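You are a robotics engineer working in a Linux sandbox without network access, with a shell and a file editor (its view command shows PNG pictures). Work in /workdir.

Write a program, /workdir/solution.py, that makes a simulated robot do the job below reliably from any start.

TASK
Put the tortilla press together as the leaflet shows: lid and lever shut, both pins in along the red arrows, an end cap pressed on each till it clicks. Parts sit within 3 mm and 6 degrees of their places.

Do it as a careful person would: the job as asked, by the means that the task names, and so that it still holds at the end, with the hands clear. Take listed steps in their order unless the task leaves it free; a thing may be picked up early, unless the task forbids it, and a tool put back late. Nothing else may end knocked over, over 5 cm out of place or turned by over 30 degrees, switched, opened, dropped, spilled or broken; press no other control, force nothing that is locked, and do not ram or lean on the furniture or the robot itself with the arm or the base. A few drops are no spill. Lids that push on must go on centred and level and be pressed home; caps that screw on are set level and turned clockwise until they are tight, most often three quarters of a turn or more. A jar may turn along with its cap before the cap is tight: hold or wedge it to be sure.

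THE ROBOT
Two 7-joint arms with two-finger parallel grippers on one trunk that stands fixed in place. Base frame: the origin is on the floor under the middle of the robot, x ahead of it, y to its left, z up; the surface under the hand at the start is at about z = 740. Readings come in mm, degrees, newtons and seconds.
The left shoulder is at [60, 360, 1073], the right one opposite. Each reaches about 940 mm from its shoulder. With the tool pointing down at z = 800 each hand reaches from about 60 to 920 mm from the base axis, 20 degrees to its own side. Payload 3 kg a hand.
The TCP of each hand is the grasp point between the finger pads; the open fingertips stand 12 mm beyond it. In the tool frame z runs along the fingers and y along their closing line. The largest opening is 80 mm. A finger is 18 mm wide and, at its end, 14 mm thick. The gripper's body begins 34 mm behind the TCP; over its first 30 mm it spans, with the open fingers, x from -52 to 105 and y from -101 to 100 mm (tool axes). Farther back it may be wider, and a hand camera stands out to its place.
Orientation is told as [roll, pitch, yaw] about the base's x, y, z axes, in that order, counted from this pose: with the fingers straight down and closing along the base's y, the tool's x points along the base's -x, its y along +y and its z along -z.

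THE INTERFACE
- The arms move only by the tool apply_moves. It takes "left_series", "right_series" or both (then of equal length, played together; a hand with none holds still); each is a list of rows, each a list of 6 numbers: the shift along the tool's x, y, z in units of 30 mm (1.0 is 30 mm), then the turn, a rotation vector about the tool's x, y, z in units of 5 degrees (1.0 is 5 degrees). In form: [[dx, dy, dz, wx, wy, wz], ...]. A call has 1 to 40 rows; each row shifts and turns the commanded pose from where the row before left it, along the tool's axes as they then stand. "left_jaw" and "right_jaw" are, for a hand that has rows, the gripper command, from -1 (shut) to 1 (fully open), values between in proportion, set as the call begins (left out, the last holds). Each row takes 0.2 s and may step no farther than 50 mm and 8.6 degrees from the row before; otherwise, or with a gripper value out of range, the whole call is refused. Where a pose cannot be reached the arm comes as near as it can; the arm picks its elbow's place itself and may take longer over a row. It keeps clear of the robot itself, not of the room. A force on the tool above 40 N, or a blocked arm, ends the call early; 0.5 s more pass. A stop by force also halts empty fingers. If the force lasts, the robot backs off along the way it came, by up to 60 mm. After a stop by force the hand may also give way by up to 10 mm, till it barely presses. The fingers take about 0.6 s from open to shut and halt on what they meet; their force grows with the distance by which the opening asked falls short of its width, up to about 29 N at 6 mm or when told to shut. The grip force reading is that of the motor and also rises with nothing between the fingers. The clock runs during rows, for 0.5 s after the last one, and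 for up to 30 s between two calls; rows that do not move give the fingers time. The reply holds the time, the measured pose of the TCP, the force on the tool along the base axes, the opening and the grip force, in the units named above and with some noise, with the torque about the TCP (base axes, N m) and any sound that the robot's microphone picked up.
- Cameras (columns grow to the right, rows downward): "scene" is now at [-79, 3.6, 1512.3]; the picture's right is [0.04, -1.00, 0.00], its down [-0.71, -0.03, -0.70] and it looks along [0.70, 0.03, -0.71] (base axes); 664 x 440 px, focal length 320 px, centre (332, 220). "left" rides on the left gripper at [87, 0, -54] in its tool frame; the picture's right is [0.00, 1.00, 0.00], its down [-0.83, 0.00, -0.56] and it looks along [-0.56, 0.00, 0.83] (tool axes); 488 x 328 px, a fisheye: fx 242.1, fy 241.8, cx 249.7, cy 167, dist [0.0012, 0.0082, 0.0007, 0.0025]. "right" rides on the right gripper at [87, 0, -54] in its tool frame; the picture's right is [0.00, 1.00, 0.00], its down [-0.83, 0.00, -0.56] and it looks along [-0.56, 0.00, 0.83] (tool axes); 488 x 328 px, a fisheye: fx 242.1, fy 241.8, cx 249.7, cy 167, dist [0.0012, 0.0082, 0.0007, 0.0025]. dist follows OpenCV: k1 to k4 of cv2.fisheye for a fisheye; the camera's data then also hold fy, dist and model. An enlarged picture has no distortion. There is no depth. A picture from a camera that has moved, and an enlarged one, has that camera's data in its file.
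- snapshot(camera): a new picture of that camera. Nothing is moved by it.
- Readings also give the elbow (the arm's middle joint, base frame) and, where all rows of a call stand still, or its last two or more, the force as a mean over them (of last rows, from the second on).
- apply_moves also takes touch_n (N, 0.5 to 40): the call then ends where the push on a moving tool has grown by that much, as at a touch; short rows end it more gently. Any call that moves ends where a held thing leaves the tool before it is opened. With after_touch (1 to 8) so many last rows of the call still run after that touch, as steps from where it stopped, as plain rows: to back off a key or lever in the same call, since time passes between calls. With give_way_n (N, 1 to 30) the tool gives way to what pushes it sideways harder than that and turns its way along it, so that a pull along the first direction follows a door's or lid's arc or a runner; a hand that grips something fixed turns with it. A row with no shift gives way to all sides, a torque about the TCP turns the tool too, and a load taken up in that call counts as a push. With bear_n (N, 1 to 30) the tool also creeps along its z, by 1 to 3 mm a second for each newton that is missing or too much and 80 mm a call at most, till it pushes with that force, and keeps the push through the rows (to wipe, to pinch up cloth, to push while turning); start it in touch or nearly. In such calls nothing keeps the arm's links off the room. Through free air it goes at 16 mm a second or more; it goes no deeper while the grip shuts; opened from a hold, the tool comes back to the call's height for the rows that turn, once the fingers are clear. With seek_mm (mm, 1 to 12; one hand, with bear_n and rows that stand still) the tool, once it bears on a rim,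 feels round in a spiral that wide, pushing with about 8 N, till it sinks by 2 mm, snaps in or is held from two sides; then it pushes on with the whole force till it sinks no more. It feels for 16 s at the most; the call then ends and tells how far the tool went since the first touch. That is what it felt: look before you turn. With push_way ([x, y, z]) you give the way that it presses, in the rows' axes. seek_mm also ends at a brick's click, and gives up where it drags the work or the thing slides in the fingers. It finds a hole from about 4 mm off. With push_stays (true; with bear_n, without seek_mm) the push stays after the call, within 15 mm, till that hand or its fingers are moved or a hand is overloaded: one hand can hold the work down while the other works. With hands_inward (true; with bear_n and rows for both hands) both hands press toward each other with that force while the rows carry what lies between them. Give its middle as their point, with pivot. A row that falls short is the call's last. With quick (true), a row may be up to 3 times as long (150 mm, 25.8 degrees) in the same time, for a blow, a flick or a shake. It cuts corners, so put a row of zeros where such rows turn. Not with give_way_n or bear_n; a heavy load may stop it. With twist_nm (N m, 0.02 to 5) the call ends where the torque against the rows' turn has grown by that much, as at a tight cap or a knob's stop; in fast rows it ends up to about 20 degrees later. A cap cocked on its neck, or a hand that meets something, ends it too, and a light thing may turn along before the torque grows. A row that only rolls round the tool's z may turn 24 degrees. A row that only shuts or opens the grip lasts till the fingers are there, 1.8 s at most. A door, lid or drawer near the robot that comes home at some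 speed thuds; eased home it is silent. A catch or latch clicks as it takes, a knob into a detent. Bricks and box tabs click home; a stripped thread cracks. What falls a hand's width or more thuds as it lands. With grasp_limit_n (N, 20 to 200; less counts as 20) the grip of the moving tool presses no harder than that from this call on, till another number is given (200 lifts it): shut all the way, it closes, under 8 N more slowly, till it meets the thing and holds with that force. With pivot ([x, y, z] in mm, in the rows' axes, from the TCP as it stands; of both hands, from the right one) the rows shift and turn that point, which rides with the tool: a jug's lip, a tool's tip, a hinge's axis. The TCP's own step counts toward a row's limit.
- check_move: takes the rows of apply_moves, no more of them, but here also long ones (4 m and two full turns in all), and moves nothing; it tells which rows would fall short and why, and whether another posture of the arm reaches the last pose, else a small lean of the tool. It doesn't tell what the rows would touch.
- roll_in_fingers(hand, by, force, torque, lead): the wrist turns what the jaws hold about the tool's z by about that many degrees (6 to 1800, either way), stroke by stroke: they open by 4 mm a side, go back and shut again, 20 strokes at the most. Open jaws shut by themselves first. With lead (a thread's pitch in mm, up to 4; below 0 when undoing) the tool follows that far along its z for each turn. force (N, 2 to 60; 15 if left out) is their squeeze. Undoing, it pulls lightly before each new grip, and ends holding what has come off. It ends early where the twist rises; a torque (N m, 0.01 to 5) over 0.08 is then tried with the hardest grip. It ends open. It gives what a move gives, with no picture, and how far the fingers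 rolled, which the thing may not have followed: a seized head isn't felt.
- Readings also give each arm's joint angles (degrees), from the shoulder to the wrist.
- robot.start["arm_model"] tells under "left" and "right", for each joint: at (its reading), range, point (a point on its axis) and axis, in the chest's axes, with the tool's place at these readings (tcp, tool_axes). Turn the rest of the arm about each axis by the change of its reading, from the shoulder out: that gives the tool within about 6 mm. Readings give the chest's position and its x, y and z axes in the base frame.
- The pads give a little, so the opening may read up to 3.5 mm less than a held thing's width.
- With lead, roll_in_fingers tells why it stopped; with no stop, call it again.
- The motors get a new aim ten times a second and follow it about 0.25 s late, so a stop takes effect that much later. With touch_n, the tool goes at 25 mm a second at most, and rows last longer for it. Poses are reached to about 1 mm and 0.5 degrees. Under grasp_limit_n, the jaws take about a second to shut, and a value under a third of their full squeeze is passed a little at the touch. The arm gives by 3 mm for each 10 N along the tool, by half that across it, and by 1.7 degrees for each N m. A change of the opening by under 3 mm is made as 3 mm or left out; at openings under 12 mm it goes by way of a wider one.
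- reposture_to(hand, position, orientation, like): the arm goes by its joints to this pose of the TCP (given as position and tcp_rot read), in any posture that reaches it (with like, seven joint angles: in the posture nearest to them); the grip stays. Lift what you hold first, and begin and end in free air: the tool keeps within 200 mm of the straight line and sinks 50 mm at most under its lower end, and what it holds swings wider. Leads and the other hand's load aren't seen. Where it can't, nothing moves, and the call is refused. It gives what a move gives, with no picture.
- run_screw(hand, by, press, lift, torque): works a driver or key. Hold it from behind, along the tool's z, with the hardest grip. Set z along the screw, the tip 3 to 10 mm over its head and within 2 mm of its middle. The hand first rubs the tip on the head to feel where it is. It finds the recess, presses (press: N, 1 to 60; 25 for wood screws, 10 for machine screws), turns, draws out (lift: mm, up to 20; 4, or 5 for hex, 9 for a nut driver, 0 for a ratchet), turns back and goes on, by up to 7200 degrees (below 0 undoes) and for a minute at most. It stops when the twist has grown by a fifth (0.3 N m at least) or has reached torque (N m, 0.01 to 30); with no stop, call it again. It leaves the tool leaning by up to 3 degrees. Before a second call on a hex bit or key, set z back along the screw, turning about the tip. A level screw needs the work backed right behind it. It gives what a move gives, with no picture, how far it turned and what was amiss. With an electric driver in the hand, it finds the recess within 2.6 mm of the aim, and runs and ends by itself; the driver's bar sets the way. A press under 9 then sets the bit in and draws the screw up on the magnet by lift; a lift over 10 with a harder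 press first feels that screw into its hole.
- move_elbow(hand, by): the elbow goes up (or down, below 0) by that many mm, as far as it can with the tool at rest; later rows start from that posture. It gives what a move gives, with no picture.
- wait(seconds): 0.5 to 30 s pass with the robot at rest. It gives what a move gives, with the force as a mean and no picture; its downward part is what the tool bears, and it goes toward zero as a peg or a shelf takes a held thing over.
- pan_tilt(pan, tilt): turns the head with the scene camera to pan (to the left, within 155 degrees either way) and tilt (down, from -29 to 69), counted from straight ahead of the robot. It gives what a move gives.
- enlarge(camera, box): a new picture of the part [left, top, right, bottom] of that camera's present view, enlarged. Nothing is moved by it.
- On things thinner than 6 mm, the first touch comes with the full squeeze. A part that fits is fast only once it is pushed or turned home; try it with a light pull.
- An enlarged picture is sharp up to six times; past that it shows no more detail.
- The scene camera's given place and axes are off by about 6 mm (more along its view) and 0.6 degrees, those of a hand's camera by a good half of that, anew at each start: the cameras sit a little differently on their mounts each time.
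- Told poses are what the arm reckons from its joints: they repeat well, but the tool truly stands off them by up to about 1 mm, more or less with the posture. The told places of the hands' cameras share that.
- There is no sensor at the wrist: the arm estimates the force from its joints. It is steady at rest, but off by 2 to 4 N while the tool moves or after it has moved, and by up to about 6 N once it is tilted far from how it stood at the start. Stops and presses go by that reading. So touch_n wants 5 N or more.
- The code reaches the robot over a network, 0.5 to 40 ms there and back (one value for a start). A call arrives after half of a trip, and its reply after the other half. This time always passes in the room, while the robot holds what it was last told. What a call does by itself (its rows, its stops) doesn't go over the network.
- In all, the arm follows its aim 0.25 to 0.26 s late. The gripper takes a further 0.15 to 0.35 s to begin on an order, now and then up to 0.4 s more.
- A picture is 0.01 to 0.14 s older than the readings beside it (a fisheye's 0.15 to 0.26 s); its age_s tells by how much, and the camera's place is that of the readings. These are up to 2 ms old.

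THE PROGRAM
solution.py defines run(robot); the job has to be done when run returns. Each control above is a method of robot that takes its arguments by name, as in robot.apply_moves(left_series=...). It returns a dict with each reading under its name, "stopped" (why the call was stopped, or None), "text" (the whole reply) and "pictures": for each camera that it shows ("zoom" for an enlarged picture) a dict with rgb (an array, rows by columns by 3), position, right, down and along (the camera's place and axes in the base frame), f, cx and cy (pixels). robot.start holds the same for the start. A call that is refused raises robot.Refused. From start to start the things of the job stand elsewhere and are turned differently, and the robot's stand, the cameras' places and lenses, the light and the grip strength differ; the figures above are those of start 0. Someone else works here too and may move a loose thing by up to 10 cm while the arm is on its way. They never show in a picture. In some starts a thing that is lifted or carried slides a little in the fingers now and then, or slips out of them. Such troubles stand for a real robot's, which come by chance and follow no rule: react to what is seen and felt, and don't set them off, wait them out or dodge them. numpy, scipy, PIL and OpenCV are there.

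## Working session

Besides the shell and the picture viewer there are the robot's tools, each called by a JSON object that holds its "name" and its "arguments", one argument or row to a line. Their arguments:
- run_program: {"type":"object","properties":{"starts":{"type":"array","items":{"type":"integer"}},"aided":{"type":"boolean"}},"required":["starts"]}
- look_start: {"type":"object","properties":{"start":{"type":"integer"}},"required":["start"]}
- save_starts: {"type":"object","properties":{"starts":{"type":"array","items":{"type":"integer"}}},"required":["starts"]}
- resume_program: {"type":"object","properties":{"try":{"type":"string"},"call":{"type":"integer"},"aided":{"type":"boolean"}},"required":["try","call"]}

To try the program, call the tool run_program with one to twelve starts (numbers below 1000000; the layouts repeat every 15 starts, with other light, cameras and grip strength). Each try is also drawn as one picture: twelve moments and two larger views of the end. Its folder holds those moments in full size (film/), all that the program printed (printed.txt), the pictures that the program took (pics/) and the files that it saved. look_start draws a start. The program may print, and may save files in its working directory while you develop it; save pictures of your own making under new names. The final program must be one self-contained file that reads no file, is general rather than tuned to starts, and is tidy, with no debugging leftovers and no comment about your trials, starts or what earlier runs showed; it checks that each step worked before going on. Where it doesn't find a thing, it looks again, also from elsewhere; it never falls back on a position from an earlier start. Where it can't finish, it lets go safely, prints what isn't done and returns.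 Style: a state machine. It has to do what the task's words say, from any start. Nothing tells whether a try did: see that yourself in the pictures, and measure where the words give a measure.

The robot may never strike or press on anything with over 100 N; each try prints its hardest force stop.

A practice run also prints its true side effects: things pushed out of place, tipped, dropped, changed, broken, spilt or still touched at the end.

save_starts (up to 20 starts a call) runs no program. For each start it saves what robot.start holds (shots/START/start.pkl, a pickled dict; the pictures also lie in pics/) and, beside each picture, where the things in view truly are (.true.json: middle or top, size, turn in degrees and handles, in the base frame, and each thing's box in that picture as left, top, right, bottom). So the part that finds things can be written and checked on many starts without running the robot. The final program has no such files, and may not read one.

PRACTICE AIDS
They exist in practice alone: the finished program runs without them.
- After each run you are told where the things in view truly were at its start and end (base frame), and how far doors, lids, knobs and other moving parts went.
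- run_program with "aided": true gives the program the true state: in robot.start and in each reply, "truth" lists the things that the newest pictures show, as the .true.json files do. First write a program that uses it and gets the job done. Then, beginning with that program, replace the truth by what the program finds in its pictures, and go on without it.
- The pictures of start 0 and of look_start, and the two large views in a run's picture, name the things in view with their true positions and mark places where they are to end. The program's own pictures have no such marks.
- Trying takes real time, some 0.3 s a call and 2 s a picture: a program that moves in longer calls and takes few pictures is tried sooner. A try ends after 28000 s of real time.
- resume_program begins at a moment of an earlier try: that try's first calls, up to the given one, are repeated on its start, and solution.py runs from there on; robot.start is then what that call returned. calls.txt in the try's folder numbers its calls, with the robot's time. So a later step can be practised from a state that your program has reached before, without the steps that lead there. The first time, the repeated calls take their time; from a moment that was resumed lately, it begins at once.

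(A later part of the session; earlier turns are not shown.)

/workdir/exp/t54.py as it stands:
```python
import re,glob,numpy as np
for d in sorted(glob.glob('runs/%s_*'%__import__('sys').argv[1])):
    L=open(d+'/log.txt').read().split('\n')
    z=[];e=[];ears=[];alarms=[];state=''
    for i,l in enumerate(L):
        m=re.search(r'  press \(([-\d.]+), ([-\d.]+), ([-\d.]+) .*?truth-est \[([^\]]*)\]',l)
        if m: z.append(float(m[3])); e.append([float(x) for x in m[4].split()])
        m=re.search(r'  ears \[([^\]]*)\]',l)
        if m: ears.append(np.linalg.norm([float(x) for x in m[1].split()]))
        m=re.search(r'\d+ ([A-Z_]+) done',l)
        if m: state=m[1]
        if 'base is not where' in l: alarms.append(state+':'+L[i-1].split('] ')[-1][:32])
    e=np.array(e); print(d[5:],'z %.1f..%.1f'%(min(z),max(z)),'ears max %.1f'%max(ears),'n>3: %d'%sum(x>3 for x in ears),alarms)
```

```bash
cd /workdir && for s in 126 127 128 129 130 131 132 133 134 135 136 137; do echo "== $s"; grep -i "  camera\|zoom" runs/044_start$s/log.txt | cut -c1-200 | head -4; done; python3 exp/t54.py 044; cat tools/hooks.py | head -150
```

```text
== 126
   52   camera left (1.3, -0.4, -5.1 | -0.4, 0.1, -0.1) zoom 1.0036 (809.6, 79.4, 740.0 | -0.1, 0.0, -43.5)
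   73   camera right (-1.8, 1.0, 2.0 | 0.0, 0.1, 0.0) zoom 0.9966 (809.4, 79.1, 740.0 | -0.1, -0.0, -43.6)
== 127
   44   camera left (0.7, -1.4, -3.2 | -0.0, -0.2, 0.3) zoom 0.9988 (690.0, 65.5, 740.0 | 0.0, -0.1, 90.3)
   66   camera right (-0.8, 3.4, -2.1 | 0.0, 0.2, 0.0) zoom 1.0016 (689.5, 66.0, 740.0 | -0.0, 0.1, 90.3)
== 128
   43   camera left (1.9, -0.3, 7.5 | -0.2, 0.2, -0.2) zoom 1.0043 (710.0, 103.8, 740.0 | -0.0, 0.0, -87.9)
   65   camera right (-1.4, -1.3, 2.7 | 0.2, 0.2, -0.3) zoom 0.9970 (710.2, 104.3, 740.0 | -0.1, -0.1, -87.8)
== 129
   34   camera left (-1.5, -1.3, -0.3 | 0.1, 0.2, -0.0) zoom 0.9968 (696.5, 96.8, 740.0 | 0.1, 0.1, -58.5)
   57   camera right (0.7, -5.4, -8.2 | -0.2, -0.2, 0.1) zoom 0.9924 (695.9, 95.8, 740.0 | -0.0, -0.0, -58.5)
== 130
   36   camera left (0.1, -1.2, -5.1 | -0.0, -0.1, 0.0) zoom 0.9958 (725.4, 60.9, 740.0 | 0.1, -0.1, 87.8)
   58   camera right (1.8, 0.3, 2.9 | -0.0, -0.0, 0.2) zoom 0.9980 (724.0, 60.2, 740.0 | 0.1, 0.1, 87.7)
== 131
   35   camera left (-1.7, 0.3, -1.9 | 0.2, -0.1, 0.1) zoom 1.0035 (724.8, 103.9, 740.0 | -0.2, -0.0, -100.9)
   57   camera right (-2.3, 0.5, -0.5 | -0.2, 0.1, -0.1) zoom 0.9979 (724.7, 104.9, 740.0 | -0.2, -0.1, -100.6)
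== 132
   48   camera left (-1.8, 1.4, -0.9 | -0.2, 0.1, 0.1) zoom 1.0000 (698.1, 25.3, 740.0 | -0.0, -0.1, 136.2)
   69   camera right (-0.1, 0.6, 4.0 | -0.1, -0.1, -0.2) zoom 1.0012 (699.4, 25.0, 740.0 | 0.0, -0.0, 136.1)
== 133
  167   camera left (-0.7, -1.5, -6.2 | 0.3, 0.1, 0.2) zoom 0.9959 (753.8, 115.2, 740.0 | 0.1, -0.1, 90.9)
  188   camera right (1.1, 3.5, -1.2 | -0.4, 0.3, 0.1) zoom 0.9947 (753.5, 113.7, 740.0 | 0.1, 0.2, 91.2)
== 134
   57   camera left (1.9, 1.4, 2.3 | -0.3, 0.3, 0.1) zoom 1.0002 (777.6, 219.8, 740.0 | -0.0, 0.1, -67.0)
   79   camera right (-0.6, 1.3, -1.9 | 0.0, 0.3, -0.4) zoom 1.0020 (777.7, 217.9, 740.0 | -0.1, -0.1, -66.8)
== 135
   35   camera left (1.1, -0.9, -2.6 | 0.1, -0.4, -0.1) zoom 0.9983 (773.6, 83.1, 740.0 | -0.0, -0.0, -74.0)
   58   camera right (-1.9, 2.4, 2.8 | -0.1, 0.2, -0.2) zoom 1.0001 (772.5, 82.0, 740.0 | -0.2, -0.1, -73.7)
== 136
   48   camera left (1.0, -4.5, -4.7 | 0.2, -0.2, -0.2) zoom 0.9974 (693.6, 24.2, 740.0 | 0.0, -0.1, 93.0)
   71   camera right (-3.5, -0.3, 0.4 | -0.2, -0.2, 0.0) zoom 0.9965 (692.6, 24.9, 740.0 | -0.0, 0.0, 93.1)
== 137
   88   camera left (0.7, -1.2, 2.0 | 0.0, 0.2, 0.3) zoom 0.9970 (727.0, 147.1, 740.0 | -0.2, 0.1, 0.3)
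  110   camera right (-1.9, -3.3, -4.0 | 0.1, 0.0, 0.3) zoom 1.0011 (727.4, 146.2, 740.0 | -0.1, 0.1, 0.3)
044_start126 z 738.0..740.6 ears max 2.7 n>3: 0 ['SET_DOWN:BASE 0.37 129mm d(0.8,0.0)']
044_start127 z 737.9..740.6 ears max 1.5 n>3: 0 ['SET_DOWN:BASE 0.35 112mm d(1.6,0.0)']
044_start128 z 739.2..741.3 ears max 1.3 n>3: 0 []
044_start129 z 739.7..740.5 ears max 1.2 n>3: 0 ['MOVE_BASE:BASE 0.12 848mm d(0.8,0.4)']
044_start130 z 739.3..740.9 ears max 1.6 n>3: 0 []
044_start131 z 738.8..741.5 ears max 2.3 n>3: 0 []
044_start132 z 739.5..740.3 ears max 1.5 n>3: 0 []
044_start133 z 739.5..740.7 ears max 1.6 n>3: 0 []
044_start134 z 739.8..740.7 ears max 2.4 n>3: 0 ['MOVE_BASE:BASE 0.03 826mm d(0.2,0.1)']
044_start135 z 736.4..744.7 ears max 2.1 n>3: 0 ['SET_DOWN:BASE 0.32 105mm d(1.8,0.0)']
044_start136 z 739.5..740.4 ears max 1.8 n>3: 0 []
044_start137 z 739.6..740.4 ears max 1.5 n>3: 0 []


# ---- dev hooks (not part of the final program)
import time as _t, pickle as _pk, os as _os
_LOG=open('log.txt','w'); _N=[0]; _T0=_t.time(); _JOB=[None]
_TR={}
def _log(*a): print('%5.0f'%(_t.time()-_T0),*a,file=_LOG,flush=True)
def _overlay(view,things):
    im=view.rgb.copy()
    for shape,pose in things:
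        P,T,w=shape.outline(pose.inv(view.pose.p)); P=pose(P); ok=view.shows(P)
        for u,ww in zip(view.project(P[ok]),w[ok]): cv2.circle(im,(int(u[0]*16),int(u[1]*16)),13,(0,255,0) if ww>.5 else (0,160,255),-1,cv2.LINE_AA,4)
    return im
_VIEWS=[]
_view_init=View.__init__
def _vi(self,picture,camera,hands=()):
    _view_init(self,picture,camera,hands); self.n=len(_VIEWS); self.last={}
    c=View.__new__(View); c.__dict__.update({k:v for k,v in self.__dict__.items() if k not in ('image','rgb')}); _VIEWS.append(c)
    _os.makedirs('views',exist_ok=True); _pk.dump(picture,open('views/%d.pkl'%self.n,'wb'))
View.__init__=_vi
View.__getstate__=lambda s:{k:v for k,v in s.__dict__.items() if k not in ('image','redness','reds','last')}
Camera.zoom=1.0; Load.lined_up=None
def _vs(s,d): s.__dict__.update(d); s.__dict__.setdefault('told_f',d.get('f')); s.last={}; s.image=cv2.GaussianBlur(np.log(s.rgb.astype(np.float32) + 25), (0, 0), 1.0)
View.__setstate__=_vs
def _rss():
    import resource; return resource.getrusage(resource.RUSAGE_SELF).ru_maxrss//1024
_fit=fit
def _name(shape):
    for k in ('BASE','LID','LEVER','PIN','CAP','PIN_REST','CAP_REST','LEVER_REST','TABLE','LEAFLET'):
        if globals()[k] is shape: return k
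    return 'PRESS' if len(shape.solids)>10 else 'pads'
def fit(views,guesses,blockers=(),cameras=(),reaches=(6,4,2.5,1.5,1)):
    before=[g.pose for g in guesses]
    _fit(views,guesses,blockers,cameras,reaches)
    for g in guesses:
        for v in g.views or views:
            v.last.setdefault(_name(g.shape),[]).append((g.support,g.shape,g.pose))
    if views[0].camera is not _JOB[0].rig.scene and not _QUIET:
        _log('   fit v%s'%[v.n for v in views],' '.join('%s %.2f %dmm d(%.1f,%.1f)'%(_name(g.shape),g.support,g.shown,*b.gap(g.pose)) for g,b in zip(guesses,before)))
def _wrap(cls,name,after=None):
    f=getattr(cls,name)
    def g(self,*a,**k):
        if after is None: _log(name.upper(),'done',self.world.done,'call',_N[0],'MB',_rss()); _save(self,name); _STATE[0]=name
        try: r=f(self,*a,**k)
        except Trouble: raise
        except Exception:
            import traceback; _print('BUG',traceback.format_exc()); raise
        if after: after(self,r,*a,**k)
        return r
    g.__name__=name; setattr(cls,name,g)
for _n in 'survey look_around calibrate resume plan move_base uncover fetch put_aside hand_over ferry set_down insert_pin push_pin put_cap press_cap check centre recover finish'.split(): _wrap(Job,_n)
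_wrap(Arm,'feel',lambda s,r,goal,*a: _log('  feel',s.side,goal,'touch' if r else '','e',np.round(s.pose.p-goal.p,1),'F',s.force))
_wrap(Arm,'travel',lambda s,r,goal: goal is s.park or _log('  travel',s.side,goal,'e',np.round(s.pose.p-goal.p,1)))
_wrap(Arm,'jaws',lambda s,r,o: _log('  jaws',s.side,o,s.opening))
_wrap(Skills,'calibrate_camera',lambda s,r,arm: _log('  camera',arm.side,arm.camera.pose,'zoom %.4f'%arm.camera.zoom,s.world.base.pose))
_QUIET=[]; _see_load=Skills.see_load
def _sl(self,arm,v):
    _QUIET.append(1)
    try: _see_load(self,arm,v)
    finally:
        _QUIET.pop(); l=v.last[_name(arm.load.thing.shape)]; l.sort(key=lambda x:-sum(x[2].gap(arm.pose@arm.load.place))); del l[:-1]
        _log('   fit v[%d] %s %.2f'%(v.n,arm.load.thing.name.upper(),l[-1][0]))
    _log('  load',arm.load.grip.pose@arm.load.place,arm.load.thing.name,_err(arm.load.thing,arm.pose@arm.load.place),'basez %.1f'%self.world.base.pose.p[2])
Skills.see_load=_sl
_wrap(Skills,'find_seated',lambda s,r,step,part,v: _log('  seated',step.name,r,part.pose and (s.world.base.pose.inv@part.pose),part.pose and np.round(step.offsets(s.world.base.pose.inv@part.pose),1)))
_wrap(Skills,'fit_press',lambda s,r,*a: _log('  press',s.world.base.pose,_err(s.world.base,s.world.base.pose),*[s.world.base.pose.inv@p for p in r[::3]]))
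_wrap(Skills,'see_ears',lambda s,r,*a: _log('  ears',np.round((s.anchor.inv@s.world.base.pose).p,1)))
_TRUTH={}
def _err(thing,pose):
    c=[t for k,t in _TRUTH.items() if k[0].endswith(thing.name)]
    if not c or pose is None: return ''
    m=pose(thing.kind.shape.middle); t=min(c,key=lambda t:norm(np.array(t['centre'])-m))
    return 'truth-est %s'%np.round(np.array(t['centre'])-m,1)
_wrap(Skills,'refit',lambda s,r,thing: thing is s.world.base or _log('  at',thing.name,thing.pose,_err(thing,thing.pose)))
_call=Rig.call
def _c(self,control,**a):
    t=_t.time(); r=_call(self,control,**a); _N[0]+=1; e=_TR.setdefault(control,[0,0]); e[0]+=1; e[1]+=_t.time()-t
    if r.get('truth') and control in ('enlarge','snapshot'):
        for n in {t['name'] for t in r['truth']}:
            for k in [k for k in _TRUTH if k[0]==n]: del _TRUTH[k]
        for i,t in enumerate(r['truth']): _TRUTH[t['name'],i]=t
    odd={k:str(v)[:70] for k,v in r.items() if not k.startswith(('left_','right_','left joints','right joints','stopped in','stops so far','chest','head','text','truth','pictures','clock')) and v}
    if odd: _log('  !',odd)
    if control=='reposture_to': _log('  reposture',a['hand'],r['clock'],self.arms[a['hand']].joints)
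    if 'left_series' in a and 'right_series' in a: _log('  both',*[(x.pose.p.round(1),x.force,x.opening) for x in self.arms.values()])
    return r
Rig.call=_c
_print=print
def print(*a,**k):
    _print(*a,**k)
    if 'file' not in k: _log('>>',*a)
def _statics(job):
    d={'robot':job.rig.robot}
    for k,v in globals().items():
        if isinstance(v,(Kind,Shape,type)) and not k.startswith('_'): d[k]=v
        if isinstance(v,Kind):
            for i,g in enumerate([*v.grips,*v.spare_grips]): d[k,i]=g
    for i in range(1,7): d['press',i]=press_shape(i)
    return d
def _save(job,name):
    ids={id(v):k for k,v in _statics(job).items()}
    class P(_pk.Pickler):
        def persistent_id(s,o): return ids.get(id(o))
    _os.makedirs('states',exist_ok=True)
    with open('states/%d_%s.pkl'%(_N[0],name),'wb') as f: P(f).dump({k:v for k,v in job.__dict__.items() if k!='survey'})
def _restore(job):
    d=_statics(job)
    class U(_pk.Unpickler):
        def persistent_load(s,k): return d[k]
    global RESTORE
    S={p:U(open('/workdir/runs/'+p,'rb')).load() for p in RESTORE}; st=job.rig.robot.start
    RESTORE=min(S,key=lambda p:sum(norm(a.told.p-st[s+'_position']) for s,a in S[p]['arms'].items())+norm(getattr(S[p]['arms']['left'],'joints',np.zeros(7))-st['left_joint angles'])/100); _log(RESTORE)
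    job.__dict__.update(S[RESTORE]); job.setbacks=0; job.stuck=STUCK
    for s,a in job.arms.items(): a.upright=Arm(None,s).upright; a.read(job.rig.robot.start)
    n,name=RESTORE.split('/')[-1][:-4].split('_',1); _N[0]=int(n)
    def first(): del job.survey; return getattr(job,name)()
    job.survey=first
_RNG=[]
_follow=Arm.follow
def _f(self,poses,**o):
    if self.load and DROPS and self.load.thing.name==DROPS[0] and len(poses)>6 and not o and (_JOB[0].world.done>2 or _RNG[0].random()<0.6):
        DROPS.pop(0); k=int(_RNG[0].integers(2,len(poses)-1)); _follow(self,poses[:k]); _log('  DROP',self.load.thing.name,self.pose)
        self.rig.call('apply_moves',**{self.side+'_series':rows_through([self.pose,*poses[k:k+4]]),self.side+'_jaw':-0.25}); self.jaws(0)
    return _follow(self,poses,**o)
Arm.follow=_f
_STATE=['']; _LEFT=[FAULTS]
def _chaos(name):
    f=getattr(Arm,name)
    def g(self,*a,**k):
        r=f(self,*a,**k)
        deep=bool(self.load and self.load.lined_up and self.pose.gap(self.load.lined_up)[0]>10)
        if _LEFT[0] and _STATE[0] not in ('recover','finish','calibrate') and (self.pose.p[2]<TABLE_Z+75 or _STATE[0]=='hand_over') and _RNG[0].random()<(0.22 if deep else 0.15 if _STATE[0]=='hand_over' else 0.035):
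            _LEFT[0]-=1; raise Trouble('injected in %s after %s%s'%(_STATE[0],name,' deep'*deep))
        return r
    setattr(Arm,name,g)
_chaos('look'); _chaos('feel')
def run(robot):
    job=_JOB[0]=Job(robot)
    _RNG.append(np.random.default_rng(int(abs(robot.start['left_position'][0]*1000))+SEED))
    if RESTORE: _restore(job)
    try: job.run()
    finally:
        _os.makedirs('views',exist_ok=True)
        for v in _VIEWS:
            th=[]; v.rgb=_pk.load(open('views/%d.pkl'%v.n,'rb'))['rgb']
            for k,l in v.last.items(): th+=[(s,p) for _,s,p in ([l[-1]] if v.camera is not job.rig.scene else sorted(l,key=lambda x:-x[0])[:1])]
            cv2.imwrite('views/%d.jpg'%v.n,_overlay(v,th)[...,::-1],[1,92]); v.rgb=None
        _pk.dump([dict(camera=(v.camera.pose.p,v.camera.pose.R),zoom=v.camera.zoom,hands=[(p.p,p.R) for _,p in v.hands],last={k:[(a,p.p,p.R) for a,_,p in l] for k,l in v.last.items()}) for v in _VIEWS],open('views.pkl','wb'))
        _log('END calls',_N[0],{k:(n,round(t)) for k,(n,t) in _TR.items()})
```

```bash
cd /workdir && grep -n "  press\|^ *[0-9]* [A-Z_]* done\|ears\|>>" runs/044_start135/log.txt | cut -c1-190 | head -70
```

```text
1:    0 SURVEY done 0 call 0 MB 88
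3:   14 CALIBRATE done 0 call 11 MB 186
43:   58 SURVEY done 0 call 47 MB 186
44:   75 CALIBRATE done 0 call 56 MB 188
45:   75 RESUME done 0 call 56 MB 188
51:   81   press (773.5, 83.2, 740.1 | -0.0, -0.0, -74.0) truth-est [ 0.4  0.1 -0.1]
52:   81 PLAN done 0 call 59 MB 188
53:   82 MOVE_BASE done 0 call 59 MB 188
58:   97   press (774.1, 83.0, 740.0 | -0.0, -0.0, -74.0) truth-est [-0.2  0.2  0. ]
62:  103   press (773.6, 83.2, 739.7 | -0.0, -0.0, -74.0) truth-est [0.3 0.1 0.3]
73:  128   press (665.5, 59.6, 744.7 | 2.2, 0.1, -100.5) truth-est [ 0.9  0.1 -4.7]
74:  128 PLAN done 0 call 88 MB 188
75:  128 FETCH done 0 call 88 MB 188
81:  131   press (665.9, 59.4, 739.9 | 2.2, 0.1, -100.2) truth-est [0.5 0.2 0.2]
91:  137 FERRY done 0 call 97 MB 188
109:  165 >> Setback: the lid had to be laid down elsewhere first.
110:  165 PLAN done 0 call 125 MB 188
111:  165 FETCH done 0 call 125 MB 188
117:  169   press (666.0, 59.0, 738.5 | 2.1, 0.1, -100.2) truth-est [0.3 0.6 1.5]
140:  194 SET_DOWN done 0 call 153 MB 188
145:  213   ears [ 0.1 -0.4 -0. ]
150:  224   ears [ 0.  -0.6  0.2]
153:  235 CHECK done 0 call 172 MB 188
158:  244   press (666.1, 59.8, 736.7 | 2.1, 0.1, -100.5) truth-est [ 0.2 -0.1  3.4]
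161:  244   press (666.1, 59.9, 736.4 | 2.1, 0.1, -100.6) truth-est [ 0.2 -0.3  3.7]
163:  244 PLAN done 1 call 178 MB 188
164:  244 FETCH done 1 call 178 MB 188
212:  274 INSERT_PIN done 1 call 209 MB 188
217:  280   ears [-0.4 -0.1  0.3]
222:  289   ears [-0.5  0.1  0.4]
227:  298   ears [-0.1  0.4  0.5]
232:  304   ears [-0.9  0.1  0.7]
234:  308 PUSH_PIN done 1 call 232 MB 188
238:  312   ears [-0.4 -0.3  0.2]
241:  319 CHECK done 1 call 245 MB 188
246:  325   press (665.6, 58.4, 736.4 | 2.1, 0.1, -100.2) truth-est [0.7 1.3 3.7] (-2.6, -0.2, 27.9 | -0.0, -0.0, -1.3)
248:  325 PLAN done 2 call 251 MB 188
249:  325 FETCH done 2 call 251 MB 188
272:  347 PUT_CAP done 2 call 278 MB 188
277:  352   ears [-1.3 -0.8 -0.2]
281:  359   ears [-1.8 -0.7  0.9]
288:  376   ears [-1.4 -1.5 -0.1]
292:  384   ears [-1.4 -1.6 -0.2]
302:  406 CHECK done 2 call 320 MB 188
307:  415   press (666.2, 59.8, 736.6 | 2.1, 0.1, -99.8) truth-est [ 0.1 -0.2  3.4] (-1.0, -0.0, 28.1 | 0.0, -0.0, -0.3)
309:  415 PLAN done 3 call 327 MB 188
310:  415 FETCH done 3 call 327 MB 188
316:  421   press (665.7, 59.6, 738.3 | 2.1, 0.1, -100.8) truth-est [0.6 0.1 1.8] (-2.1, -0.2, 27.6 | -0.0, 0.0, -0.8)
375:  450 SET_DOWN done 3 call 360 MB 188
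380:  459   ears [ 1.  -1.  -0.1]
385:  468 >> Setback: the base is not where it was seen.
386:  468 RECOVER done 3 call 367 MB 188
388:  471 SURVEY done 3 call 368 MB 188
389:  486 CALIBRATE done 3 call 377 MB 204
390:  486 RESUME done 3 call 377 MB 204
396:  494   press (664.9, 60.0, 740.1 | 0.0, 0.0, -99.9) truth-est [ 0.1 -0.1 -0.1] (-1.9, -0.1, 28.0 | -0.0, 0.0, -0.8)
397:  497 SET_DOWN done 3 call 381 MB 204
402:  506   ears [ 1.5 -0.8  0.2]
407:  517   ears [ 1.3 -0.7  0.6]
410:  527 CHECK done 3 call 399 MB 204
415:  532   press (664.6, 59.2, 740.2 | 0.0, 0.0, -99.6) truth-est [ 0.4  0.6 -0.2] (-1.8, -0.2, 28.1 | -0.0, -0.0, -0.7)
417:  532 PLAN done 4 call 405 MB 204
418:  532 FETCH done 4 call 405 MB 204
465:  557 INSERT_PIN done 4 call 434 MB 204
470:  564   ears [-0.4  0.2  0.3]
475:  573   ears [0.  0.3 0.6]
479:  581   ears [-0.3  0.4  0.8]
484:  590   ears [-0.3  0.4  0.5]
489:  597   ears [-0.6  0.7  0.4]
491:  600 PUSH_PIN done 4 call 463 MB 204
```

```bash
cd /workdir && grep -n "  press\|^ *[0-9]* [A-Z_]* done\|ears\|>>" runs/044_start126/log.txt | cut -c1-190 | head -50; cat tools/dev.py
```

```text
1:    0 SURVEY done 0 call 0 MB 88
2:   30 CALIBRATE done 0 call 10 MB 189
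42:   73 SURVEY done 0 call 46 MB 189
43:   99 CALIBRATE done 0 call 55 MB 200
44:   99 RESUME done 0 call 55 MB 200
50:  105   press (809.9, 79.3, 740.0 | -0.0, 0.0, -43.5) truth-est [-1.2  1.4  0. ]
51:  105 PLAN done 0 call 59 MB 200
52:  106 MOVE_BASE done 0 call 59 MB 200
57:  117   press (809.5, 79.3, 740.3 | -0.0, 0.0, -43.6) truth-est [-0.8  1.4 -0.3]
61:  122   press (809.5, 79.7, 740.4 | -0.0, 0.0, -43.6) truth-est [-0.8  1.  -0.4]
71:  152   press (720.5, 58.9, 739.1 | 1.3, 0.1, -99.2) truth-est [-0.7  1.8  1. ]
72:  152 PLAN done 0 call 88 MB 200
73:  152 FETCH done 0 call 88 MB 200
79:  155   press (720.4, 58.8, 738.4 | 1.2, 0.1, -99.2) truth-est [-0.7  2.   1.6]
102:  181 SET_DOWN done 0 call 120 MB 200
107:  196   ears [-0.7 -1.4  0.2]
112:  207   ears [-0.6 -2.6  0.6]
116:  219 CHECK done 0 call 139 MB 200
121:  226   press (719.6, 59.6, 738.3 | 1.2, 0.1, -99.4) truth-est [0.1 1.1 1.7]
124:  226   press (719.7, 59.6, 738.3 | 1.2, 0.1, -99.4) truth-est [0.  1.2 1.7]
126:  226 PLAN done 1 call 145 MB 200
127:  226 FETCH done 1 call 145 MB 200
186:  259 INSERT_PIN done 1 call 175 MB 200
191:  265   ears [ 0.3  0.6 -0.1]
196:  274   ears [ 0.3  0.8 -0. ]
201:  283   ears [0.3 0.7 0.1]
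206:  288   ears [0.2 0.8 0. ]
208:  291 PUSH_PIN done 1 call 198 MB 200
212:  295   ears [ 0.3  0.2 -0.3]
215:  304 CHECK done 1 call 211 MB 200
220:  309   press (720.2, 58.8, 738.0 | 1.2, 0.1, -99.0) truth-est [-0.5  2.   2. ] (-1.0, 0.1, 27.9 | 0.0, 0.0, -0.2)
222:  309 PLAN done 2 call 217 MB 200
223:  309 FETCH done 2 call 217 MB 200
246:  333 PUT_CAP done 2 call 245 MB 200
251:  338   ears [ 0.2 -0.8  0.4]
255:  345   ears [-0.6 -0.1 -0.1]
262:  361   ears [-0.1 -0.6  0.3]
273:  388 CHECK done 2 call 284 MB 200
278:  396   press (720.9, 60.0, 738.0 | 1.2, 0.1, -99.5) truth-est [-1.2  0.7  2. ] (1.3, 0.0, 28.0 | 0.0, -0.0, 1.1)
280:  396 PLAN done 3 call 291 MB 200
281:  396 FETCH done 3 call 291 MB 200
287:  402   press (720.7, 59.6, 738.7 | 1.1, 0.1, -99.3) truth-est [-1.   1.2  1.4] (0.2, 0.0, 27.9 | -0.0, 0.0, 0.4)
394:  432 SET_DOWN done 3 call 321 MB 200
399:  442   ears [0.7 0.1 0.2]
404:  454 >> Setback: the base is not where it was seen.
405:  454 RECOVER done 3 call 331 MB 200
407:  458 SURVEY done 3 call 332 MB 200
408:  473 CALIBRATE done 3 call 341 MB 205
409:  473 RESUME done 3 call 341 MB 205
415:  480   press (720.4, 59.0, 740.1 | 0.0, -0.0, -98.7) truth-est [-1.4  1.8 -0.1] (-0.0, 0.0, 28.0 | -0.0, 0.0, 0.4)
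import pickle,glob,time,sys,os
for f in sorted(glob.glob('/workdir/src/*.py')):
    if os.path.basename(f)[:2]<=os.environ.get('UPTO','99'): exec(compile(open(f).read(),f,'exec'))
def overlay(view,things,sc=1.0,col=None):
    im=cv2.resize(view.rgb,None,fx=sc,fy=sc,interpolation=cv2.INTER_CUBIC)
    for shape,pose in things:
        P,T,w=shape.outline(pose.inv(view.pose.p)); P=pose(P)
        ok=view.pose.inv(P)[:,2]>5
        for u,ww in zip((view.project(P[ok])+.5)*sc-.5,w[ok]):
            if abs(u).max()<5000: cv2.circle(im,(int(u[0]*16),int(u[1]*16)),13,col or ((0,255,0) if ww>.5 else (0,160,255)),-1,cv2.LINE_AA,4)
    return im
def sheet(ims,cols,out='/workdir/v/a.png'):
    h=max(i.shape[0] for i in ims); w=max(i.shape[1] for i in ims)
    ims=[cv2.copyMakeBorder(i,0,h-i.shape[0],0,w-i.shape[1],0) for i in ims]
    while len(ims)%cols: ims.append(ims[0]*0)
    cv2.imwrite(out,np.vstack([np.hstack(ims[i:i+cols]) for i in range(0,len(ims),cols)])[...,::-1])
class Run:
    def __init__(s,name): s.name=name; s.V=pickle.load(open(glob.glob('/workdir/runs/%s/views.pkl'%name)[0],'rb'))
    def view(s,n):
        d=s.V[n]; c=Camera(3,.4); c.pose=Pose(*d['camera']); c.zoom=d.get('zoom',1.0); h=[Pose(*x) for x in d['hands']]
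        return View(d.get('picture') or pickle.load(open('/workdir/runs/%s/views/%d.pkl'%(s.name,n),'rb')),c,[(PALM,p) for p in h[::2]])
    def last(s,n,k):
        _,p,R=s.V[n]['last'][k][-1]; return Pose(p,R)
def load_job(path):
    class R_: pass
    d={'robot':R_()}
    for k,v in list(globals().items()):
        if isinstance(v,(Kind,Shape,type)) and not k.startswith('_'): d[k]=v
        if isinstance(v,Kind):
            for i,g in enumerate([*v.grips,*v.spare_grips]): d[k,i]=g
    for i in range(1,7): d['press',i]=press_shape(i)
    class U(pickle.Unpickler):
        def persistent_load(s,k): return d[k]
    j=Job.__new__(Job); j.__dict__.update(U(open('/workdir/runs/'+path,'rb')).load()); return j
Camera.zoom=1.0; Load.lined_up=None
def _vs(s,d): s.__dict__.update(d); s.__dict__.setdefault('told_f',d.get('f')); s.image=cv2.GaussianBlur(np.log(s.rgb.astype(np.float32) + 25), (0, 0), 1.0)
View.__setstate__=_vs
```

```bash
cd /workdir && for s in 127 128 129 130 131 132 133 134 136 137; do echo "== $s"; grep "  press" runs/044_start$s/log.txt | awk '{print $7,$8}' | uniq | tr '\n' ' '; echo; done; grep -n "  press\|^ *[0-9]* [A-Z_]* done\|ears\|>>\|  load\|feel\|  at " runs/044_start131/log.txt | cut -c1-190 | sed -n 5,75p
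```

```text
== 127
-0.0, -0.0, 0.0, -0.0, 1.2, 0.1, 1.1, 0.1, 1.0, 0.1, 0.0, 0.0, 0.0, -0.0, 
== 128
0.0, 0.0, 0.4, 0.2, 0.3, 0.2, 0.3, 0.1, 0.2, 0.1, 0.1, 0.5, 
== 129
0.0, 0.0, -0.0, 0.0, -0.0, -0.0, 0.0, -0.0, 0.1, -0.0, 0.0, -0.0, 
== 130
-0.0, -0.0, 0.0, -0.0, 0.1, -0.0, 0.1, 0.0, 0.0, 0.0, 0.1, 0.0, 0.0, 0.0, 
== 131
-0.0, -0.0, 0.6, -0.1, -0.0, -0.0, -0.0, -0.1, -0.0, -0.0, -0.0, -0.1, 
== 132
0.0, -0.0, 0.1, -0.2, 0.1, -0.1, 0.0, -0.0, 0.1, -0.0, 
== 133
0.0, -0.0, -0.2, -0.2, -0.0, -0.0, -0.0, -0.1, 0.0, -0.1, 
== 134
-0.0, 0.0, 0.0, 0.0, -0.1, 0.0, -0.0, 0.0, 
== 136
-0.0, 0.0, -0.0, -0.0, 0.0, 0.0, -0.0, -0.0, -0.0, 0.0, 0.0, 0.0, 
== 137
-0.0, 0.0, 0.1, -0.1, 0.0, -0.1, 0.1, -0.1, 
44:   79 RESUME done 0 call 55 MB 194
50:   85   press (725.2, 103.9, 739.7 | -0.0, -0.0, -100.8) truth-est [-0.2 -0.1  0.3]
51:   85 PLAN done 0 call 58 MB 194
52:   87 MOVE_BASE done 0 call 58 MB 194
57:  105   press (725.5, 104.2, 740.7 | -0.0, -0.0, -100.8) truth-est [-0.5 -0.4 -0.7]
58:  107   feel left (627.0, 123.0, 836.8 | 180.0, 0.0, -10.8)  e [-0.3  0.   0.9] F [-0.94  0.63  1.23]
61:  111   press (725.3, 104.2, 741.2 | -0.0, -0.0, -100.8) truth-est [-0.4 -0.4 -1.2]
62:  112   feel left (626.8, 123.1, 827.2 | 180.0, 0.0, -10.8)  e [-0.3 -0.   0.7] F [-1.07  0.87  1.62]
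63:  116   feel left (626.8, 123.1, 807.2 | 180.0, 0.0, -10.8)  e [ 0.5 -0.1  0.5] F [0.26 0.44 1.73]
71:  135   press (654.3, 113.9, 741.5 | 0.6, -0.1, -118.5) truth-est [ 2.9 -1.7 -1.5]
72:  135 PLAN done 0 call 87 MB 194
73:  136 FETCH done 0 call 87 MB 194
79:  139   press (657.4, 112.7, 738.8 | 0.6, -0.1, -118.5) truth-est [-0.2 -0.4  1.2]
88:  146   at lid (804.8, 364.0, 740.8 | 0.1, 0.2, 92.6) truth-est [ 0.7 -1.4 -0.9]
93:  150   at lid (805.1, 363.6, 741.4 | 0.3, -0.1, 92.6) truth-est [ 0.3 -1.  -1.5]
94:  152   feel left (765.4, 361.7, 798.7 | 179.9, -0.3, -177.4)  e [-0.1  0.2  0.4] F [0.97 0.38 1.16]
97:  157   at lid (805.1, 363.7, 741.6 | 0.2, -0.1, 92.6) truth-est [ 0.3 -1.  -1.6]
98:  157   feel left (765.3, 361.8, 788.7 | 179.9, -0.2, -177.4)  e [ 0.2  0.3 -0.5] F [-0.34 -0.26  0.37]
99:  161   feel left (765.3, 361.8, 768.7 | 179.9, -0.2, -177.4)  e [0.2 1.1 0.7] F [-1.39  0.    0.21]
101:  166   feel left (765.1, 362.7, 794.0 | -180.0, -0.4, -177.4)  e [ 0.3 -0.5 -0.1] F [ 0.7   0.65 -3.87]
102:  166 SET_DOWN done 0 call 119 MB 194
105:  181   load (-0.1, -0.2, 0.2 | -0.4, 0.0, -0.2) lid truth-est [-0.8 -0.7 -2.3] basez 738.8
107:  181   ears [-0.4  0.4  0.5]
108:  185   feel left (692.4, 94.3, 822.8 | 179.8, -1.0, -28.4)  e [-0.1 -0.2 -0.2] F [ 0.02 -0.62 -1.44]
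110:  193   load (-0.1, -0.2, 0.2 | -0.4, 0.0, -0.2) lid truth-est [-1.4 -1.3 -3.1] basez 739.3
112:  193   ears [-0.8 -0.1  0.5]
114:  201   feel left (692.4, 94.7, 792.7 | 179.8, -0.9, -28.4) touch e [ 0.8 -0.3  5.1] F [-0.1 -0.4 -1. ]
116:  213   load (-0.2, -0.3, 0.3 | -0.6, 0.1, -0.3) lid truth-est [-0.8 -1.1 -3.2] basez 739.2
118:  213   ears [-1.1  0.2  0.6]
120:  220   feel left (692.8, 94.8, 792.8 | 179.8, -1.1, -28.3) touch e [ 0.6 -0.4  5.3] F [-0.3  1.  -2. ]
122:  229   load (-0.1, -0.3, 0.4 | -0.8, 0.0, -0.2) lid truth-est [-0.5 -0.9 -2.5] basez 739.3
124:  229   ears [-0.9  0.2  0.6]
126:  235   feel left (692.1, 93.7, 792.9 | 179.8, -1.4, -28.4) touch e [ 1.  -0.  19.3] F [-0.2  0.9  0.2]
128:  245   load (-0.1, 1.8, -3.8 | 5.1, -0.2, -0.2) lid truth-est [-0.6 -1.  -2.6] basez 739.4
130:  245   ears [-0.1  0.1  0.1]
132:  255   load (-0.0, 1.8, -3.7 | 5.1, -0.2, -0.2) lid truth-est [-0.5 -1.  -2.3] basez 738.9
134:  255   ears [-0.6 -1.1  0.4]
136:  264   load (-0.0, 1.9, -3.7 | 5.0, -0.2, -0.2) lid truth-est [-1.  -0.8 -2.5] basez 739.1
138:  264   ears [-0.8 -0.8  0.6]
140:  270   feel left (692.9, 95.7, 793.0 | -180.0, 4.5, -28.4) touch e [-0.6  0.6 19.6] F [-0.6  0.4 -1.2]
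141:  271 >> Setback: the lid does not go between the ears.
142:  271 RECOVER done 0 call 182 MB 194
143:  272   feel left (692.7, 95.9, 823.0 | -180.0, 4.5, -28.4)  e [0.8 0.1 0.1] F [-0.41  0.69 -3.62]
144:  275   feel left (693.5, 96.1, 873.1 | 180.0, 4.5, -28.3)  e [ 0.2  0.1 -0.8] F [-0.71  0.11 -3.54]
145:  275 SURVEY done 0 call 184 MB 194
147:  297 CALIBRATE done 0 call 195 MB 204
148:  297 RESUME done 0 call 195 MB 204
154:  306   press (656.9, 114.1, 739.9 | -0.0, -0.0, -118.3) truth-est [-0.  -1.6  0.1]
155:  310 SET_DOWN done 0 call 199 MB 204
158:  325   load (-0.1, 4.7, -7.8 | 11.6, 0.1, -0.2) lid truth-est [-0.5 -1.2 -2.5] basez 739.9
160:  325   ears [0.9 0.8 0.4]
161:  328   feel left (693.9, 93.3, 823.3 | 179.9, 11.6, -28.1)  e [ 0.3 -0.1  0.2] F [ 0.44  0.02 -3.4 ]
163:  336   load (-0.1, 4.7, -7.8 | 11.5, 0.1, -0.0) lid truth-est [-1.4 -0.5 -2.8] basez 740.3
165:  336   ears [0.8 1.7 1.3]
167:  344   load (-0.1, 4.7, -7.9 | 11.4, 0.0, -0.1) lid truth-est [-0.7 -0.6 -1.7] basez 741.2
169:  344   ears [0.7 1.5 1.2]
171:  350   feel left (694.5, 93.1, 794.2 | 180.0, 11.4, -28.2) touch e [0.3 0.5 3.2] F [-0.61  1.54  3.55]
173:  353 CHECK done 0 call 224 MB 204
178:  361   press (656.9, 113.3, 740.2 | -0.0, -0.0, -118.5) truth-est [-0.1 -0.8 -0.2]
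181:  361   press (657.0, 113.2, 740.0 | -0.0, -0.0, -118.5) truth-est [-0.1 -0.7 -0. ]
183:  361 PLAN done 1 call 230 MB 204
184:  361 FETCH done 1 call 230 MB 204
218:  371   at pin (707.9, -126.6, 769.3 | 0.3, 0.0, -7.7) truth-est [ 0.  -1.7  0.5]
231:  376   at pin (708.1, -126.4, 769.5 | 0.6, 0.0, -8.0) truth-est [-0.3 -1.8  0.2]
232:  377   feel right (708.0, -126.8, 802.5 | 180.0, 0.6, -98.0)  e [-0.2 -0.1 -0.8] F [-0.73  0.12  2.99]
239:  382   at pin (708.1, -126.4, 769.8 | 0.7, 0.0, -7.7) truth-est [-0.2 -1.8 -0.2]
240:  383   feel right (708.0, -126.7, 792.8 | 180.0, 0.7, -97.7)  e [-0.1 -0.4  0.6] F [ 0.82 -1.1   2.54]
241:  385   feel right (708.1, -126.4, 772.8 | 180.0, 0.7, -97.7)  e [0.  0.6 0.9] F [0.72 0.27 3.79]
243:  391   feel right (708.3, -126.6, 797.3 | -180.0, 0.5, -98.1)  e [-0.1 -0.5  0.2] F [ 0.27 -0.95  0.92]
244:  391 INSERT_PIN done 1 call 261 MB 204
247:  396   load (-0.0, -0.5, 1.1 | 0.2, 0.0, 0.6) pin truth-est [ 0.  -0.6 -0.5] basez 740.0
```

```bash
cd /workdir && grep -n "  press\|^ *[0-9]* [A-Z_]* done\|ears\|>>\|  load\|feel\|  at \|LEVER [01]" runs/044_start132/log.txt | cut -c1-190 | awk '/PLAN done 3/{f=1} f' | grep -v "d(" | head -50; grep -n "  press\|^ *[0-9]* [A-Z_]* done\|ears\|>>\|  load\|feel\|  at \|LEVER [01]\|seated" runs/044_start131/log.txt | cut -c1-190 | awk '/PLAN done 3/{f=1} f' | grep -v "d(" | head -40
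```

```text
295:  415 PLAN done 3 call 297 MB 191
296:  415 FETCH done 3 call 297 MB 191
302:  423   press (668.2, 59.2, 740.1 | 0.1, -0.2, -108.8) truth-est [-1.2  0.4 -0.1] (0.1, 0.1, 27.9 | 0.0, 0.0, -0.4)
335:  430   at lever (955.2, -274.3, 750.6 | -1.4, -3.5, 20.3) truth-est [-1.   0.9  0.8]
336:  430 FERRY done 3 call 307 MB 191
345:  437   at lever (954.6, -274.6, 751.3 | -1.3, -3.2, 20.4) truth-est [-0.3  1.2  0. ]
346:  439   feel right (864.9, -92.7, 795.2 | 147.3, 2.7, 102.8)  e [-0.2 -0.2  0.2] F [ 0.2  -1.26 -0.47]
353:  443   at lever (954.3, -274.7, 751.8 | -1.4, -4.3, 20.3) truth-est [-0.1  1.3 -0.4]
354:  444   feel right (869.6, -92.1, 786.8 | 146.1, 2.6, 102.6)  e [ 0.4 -0.3  0.4] F [ 0.96 -0.08 -0.3 ]
355:  447   feel right (880.6, -90.4, 770.2 | 146.1, 2.6, 102.6)  e [ 0.1  0.  -0. ] F [ 0.   0.2 -0.4]
357:  450   feel right (880.8, -90.3, 795.0 | 146.1, 2.5, 102.6)  e [ 0.  -0.9  0.1] F [ 0.81 -0.27 -2.28]
359:  458   feel right (642.7, -83.7, 773.5 | 150.6, 1.7, 172.5)  e [ 0.5 -0.6  0.5] F [ 0.58  0.25 -0.44]
361:  461 >> Setback: the lever had to be laid down elsewhere first.
362:  461 PLAN done 3 call 331 MB 191
363:  461 MOVE_BASE done 3 call 331 MB 191
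364:  462 PLAN done 3 call 331 MB 191
365:  462 FETCH done 3 call 331 MB 191
371:  465   press (668.0, 59.1, 740.3 | 0.1, -0.1, -108.8) truth-est [-1.1  0.5 -0.3] (0.0, 0.1, 27.8 | 0.0, 0.0, -0.4)
428:  473   at lever (841.9, -71.8, 750.0 | -1.0, -7.9, 92.0) truth-est [-1.3  1.1  0.8]
437:  478   at lever (841.3, -72.2, 750.9 | -1.2, -7.1, 91.7) truth-est [-0.6  0.8  0.3]
438:  480   feel right (805.7, -77.7, 786.8 | -172.9, -1.2, 1.6)  e [-1.2 -0.3 -0.6] F [-0.07  0.94  0.42]
445:  484   at lever (841.5, -72.8, 751.5 | -1.0, -5.2, 91.6) truth-est [-0.8  1.2 -0.8]
446:  484   feel right (806.1, -76.2, 777.8 | -174.8, -1.0, 1.6)  e [-0.   0.2  0.1] F [ 0.18 -1.29  0.32]
447:  487   feel right (806.4, -74.4, 757.9 | -174.8, -1.0, 1.6)  e [-0.3  0.3  0.1] F [ 0.04 -1.33 -0.09]
449:  493   feel right (806.7, -74.8, 783.2 | -175.2, -0.8, 1.9)  e [-0.4  0.1 -0.2] F [ 1.19 -1.49 -0.94]
450:  494 SET_DOWN done 3 call 362 MB 191
452:  509    fit v[59] LEVER 0.76
453:  509   load (0.2, 0.7, 0.2 | -0.2, -0.3, 0.1) lever truth-est [-1.3  0.9 -1.6] basez 740.3
455:  509   ears [ 0.2 -0.8  0.3]
456:  512   feel right (604.6, 80.8, 836.4 | 179.8, 0.3, 161.1)  e [-0.7  0.3 -0.2] F [-0.03  0.2   0.61]
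457:  519    fit v[60] LEVER 0.77
458:  519   load (1.0, 4.9, -3.5 | 0.9, 0.0, 0.5) lever truth-est [-4.9  2.9  0.6] basez 740.5
460:  519   ears [ 0.2 -0.4 -0. ]
461:  527    fit v[61] LEVER 0.77
462:  527   load (1.0, 4.9, -3.5 | 0.8, 0.1, 0.5) lever truth-est [-5.2  3.1  0.7] basez 740.2
464:  527   ears [ 0.6 -0.1  0.1]
466:  533   feel right (601.5, 82.1, 809.3 | -179.7, -0.7, 160.7) touch e [ 0.5  0.4 16.6] F [ 0.2 -1.9 -0.8]
467:  541    fit v[62] LEVER 0.74
468:  541   load (0.9, 4.3, -1.7 | -1.4, -0.2, 0.4) lever truth-est [-4.8  3.2  0.1] basez 740.3
470:  541   ears [ 0.5 -0.  -0. ]
471:  550    fit v[63] LEVER 0.73
472:  550   load (1.0, 4.4, -1.7 | -1.6, 0.1, 0.6) lever truth-est [-5.2  2.1 -0. ] basez 740.3
474:  550   ears [ 0.2 -0.3  0.1]
476:  557   feel right (601.6, 82.4, 808.9 | -179.8, 1.7, 160.6) touch e [ 0.2  1.1 18.1] F [-0.2 -0.5 -0.5]
477:  567    fit v[64] LEVER 0.72
478:  567   load (-0.0, 0.2, 2.4 | -3.2, -0.2, 0.1) lever truth-est [-0.5  0.9 -2.5] basez 740.4
480:  567   ears [ 0.3 -0.5 -0.1]
481:  575    fit v[65] LEVER 0.73
482:  575   load (0.0, 0.4, 2.1 | -3.4, -0.0, 0.2) lever truth-est [-1.3  1.  -0.8] basez 740.2
484:  575   ears [0.3 0.2 0.2]
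337:  537 PLAN done 3 call 375 MB 204
338:  537 FETCH done 3 call 375 MB 204
344:  544   press (657.6, 114.2, 740.0 | -0.0, -0.0, -117.6) truth-est [ 0.2 -1.7  0. ] (-0.1, -0.1, 27.9 | 0.0, 0.0, 0.5)
401:  552   at lever (766.6, -408.9, 750.1 | 4.4, -2.6, -13.0) truth-est [ 0.5 -1.5  0.2]
414:  557   at lever (766.5, -408.7, 750.5 | 4.4, -2.1, -13.2) truth-est [ 0.2 -1.6 -0.2]
415:  559   feel right (776.9, -357.7, 791.6 | -177.9, 4.4, -103.1)  e [-0.9  0.6  0. ] F [-0.77 -0.44  3.35]
422:  563   at lever (766.6, -408.7, 750.7 | 4.5, -1.3, -13.4) truth-est [-0.4 -1.4 -0.5]
423:  564   feel right (778.1, -357.3, 781.9 | -178.7, 4.4, -103.3)  e [-0.2  0.3  0.3] F [0.84 0.05 2.26]
424:  567   feel right (778.9, -355.9, 762.0 | -178.7, 4.4, -103.3)  e [ 0.8  0.6 -0.1] F [-0.2   0.02  2.69]
426:  573   feel right (778.7, -356.7, 786.5 | -178.7, 4.3, -103.4)  e [0.5 0.5 0.5] F [-0.26  1.89  0.06]
427:  573 SET_DOWN done 3 call 408 MB 204
429:  582    fit v[64] LEVER 0.76
430:  582   load (0.3, 0.8, 0.2 | -1.6, -0.5, 0.1) lever truth-est [ 0.4 -0.9  2.4] basez 740.0
432:  582   ears [ 0.7 -0.5  0.1]
433:  586   feel right (616.0, 135.4, 837.3 | 179.6, 1.5, 152.3)  e [ 0.2 -0.2 -0.2] F [0.46 1.26 1.88]
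434:  592    fit v[65] LEVER 0.78
435:  592   load (0.4, 0.9, 0.1 | -1.4, -0.3, 0.1) lever truth-est [-0.5 -0.5  1.8] basez 740.1
437:  592   ears [0.3 0.7 0.1]
438:  600    fit v[66] LEVER 0.77
439:  600   load (0.4, 0.9, 0.1 | -1.5, -0.3, 0.1) lever truth-est [ 0.1 -0.6  2.9] basez 740.0
441:  600   ears [0.1 1.6 0.4]
442:  611    fit v[67] LEVER 0.77
443:  611   load (0.3, 0.9, 0.1 | -1.5, -0.4, 0.1) lever truth-est [-0.8 -1.2  2.6] basez 740.4
445:  611   ears [0.6 0.1 0.1]
446:  619    fit v[68] LEVER 0.77
447:  619   load (0.4, 0.8, 0.6 | -1.3, -0.3, 0.1) lever truth-est [-0.2 -1.   2. ] basez 740.0
449:  619   ears [0.2 1.1 0.2]
450:  627    fit v[69] LEVER 0.76
451:  627   load (0.4, 0.9, 0.3 | -1.7, -0.3, 0.1) lever truth-est [-0.4 -1.1  2.9] basez 740.2
453:  627   ears [0.4 0.6 0.1]
455:  633   feel right (617.0, 135.4, 807.4 | 179.7, 1.6, 152.3) touch e [ 0.9  0.6 21. ] F [ 1.5 -0.6 -0.2]
456:  642    fit v[70] LEVER 0.76
457:  642   load (0.9, 3.4, -0.9 | -1.5, 0.6, 0.4) lever truth-est [-1.7 -0.1  0.6] basez 740.1
459:  642   ears [0.6 0.3 0.2]
460:  650    fit v[71] LEVER 0.74
461:  650   load (0.9, 3.8, -1.7 | -1.3, 0.5, 0.5) lever truth-est [-2.6 -0.1  1.6] basez 740.2
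463:  650   ears [0.4 0.4 0.1]
464:  659   feel right (614.3, 137.0, 808.9 | -179.4, 1.2, 151.9)  e [-0.6  0.3  0.6] F [ 1.36 -0.72  5.51]
466:  663 CHECK done 3 call 468 MB 204
471:  669   press (658.1, 114.0, 740.0 | -0.0, -0.0, -117.4) truth-est [-0.3 -1.5 -0. ] (-0.1, -0.1, 27.9 | -0.0, -0.0, 0.1)
```

```bash
cd /workdir && python3 tools/views.py 44_132 3 0.9 59 60 64 2>&1 | tail -2 || true; ls runs/044_start132/views | head -3; cat tools/views.py
```

```text
0.jpg
0.pkl
1.jpg
import cv2,sys,numpy as np,glob
a=sys.argv[1].split('_'); d=glob.glob('/workdir/runs/%03d_start%s'%(int(a[0]),a[1] if a[1:] else '*'))[0]; cols=int(sys.argv[2]); sc=float(sys.argv[3])
ims=[]
for n in sys.argv[4:]:
    im=cv2.imread('%s/views/%s.jpg'%(d,n)); im=cv2.resize(im,None,fx=sc,fy=sc,interpolation=cv2.INTER_AREA); cv2.putText(im,n,(4,18),0,.6,(0,255,255),2); ims.append(im)
h=max(i.shape[0] for i in ims); w=max(i.shape[1] for i in ims)
ims=[cv2.copyMakeBorder(i,0,h-i.shape[0],0,w-i.shape[1],0) for i in ims]
while len(ims)%cols: ims.append(ims[0]*0)
cv2.imwrite('/workdir/v/a.png',np.vstack([np.hstack(ims[i:i+cols]) for i in range(0,len(ims),cols)]))
```

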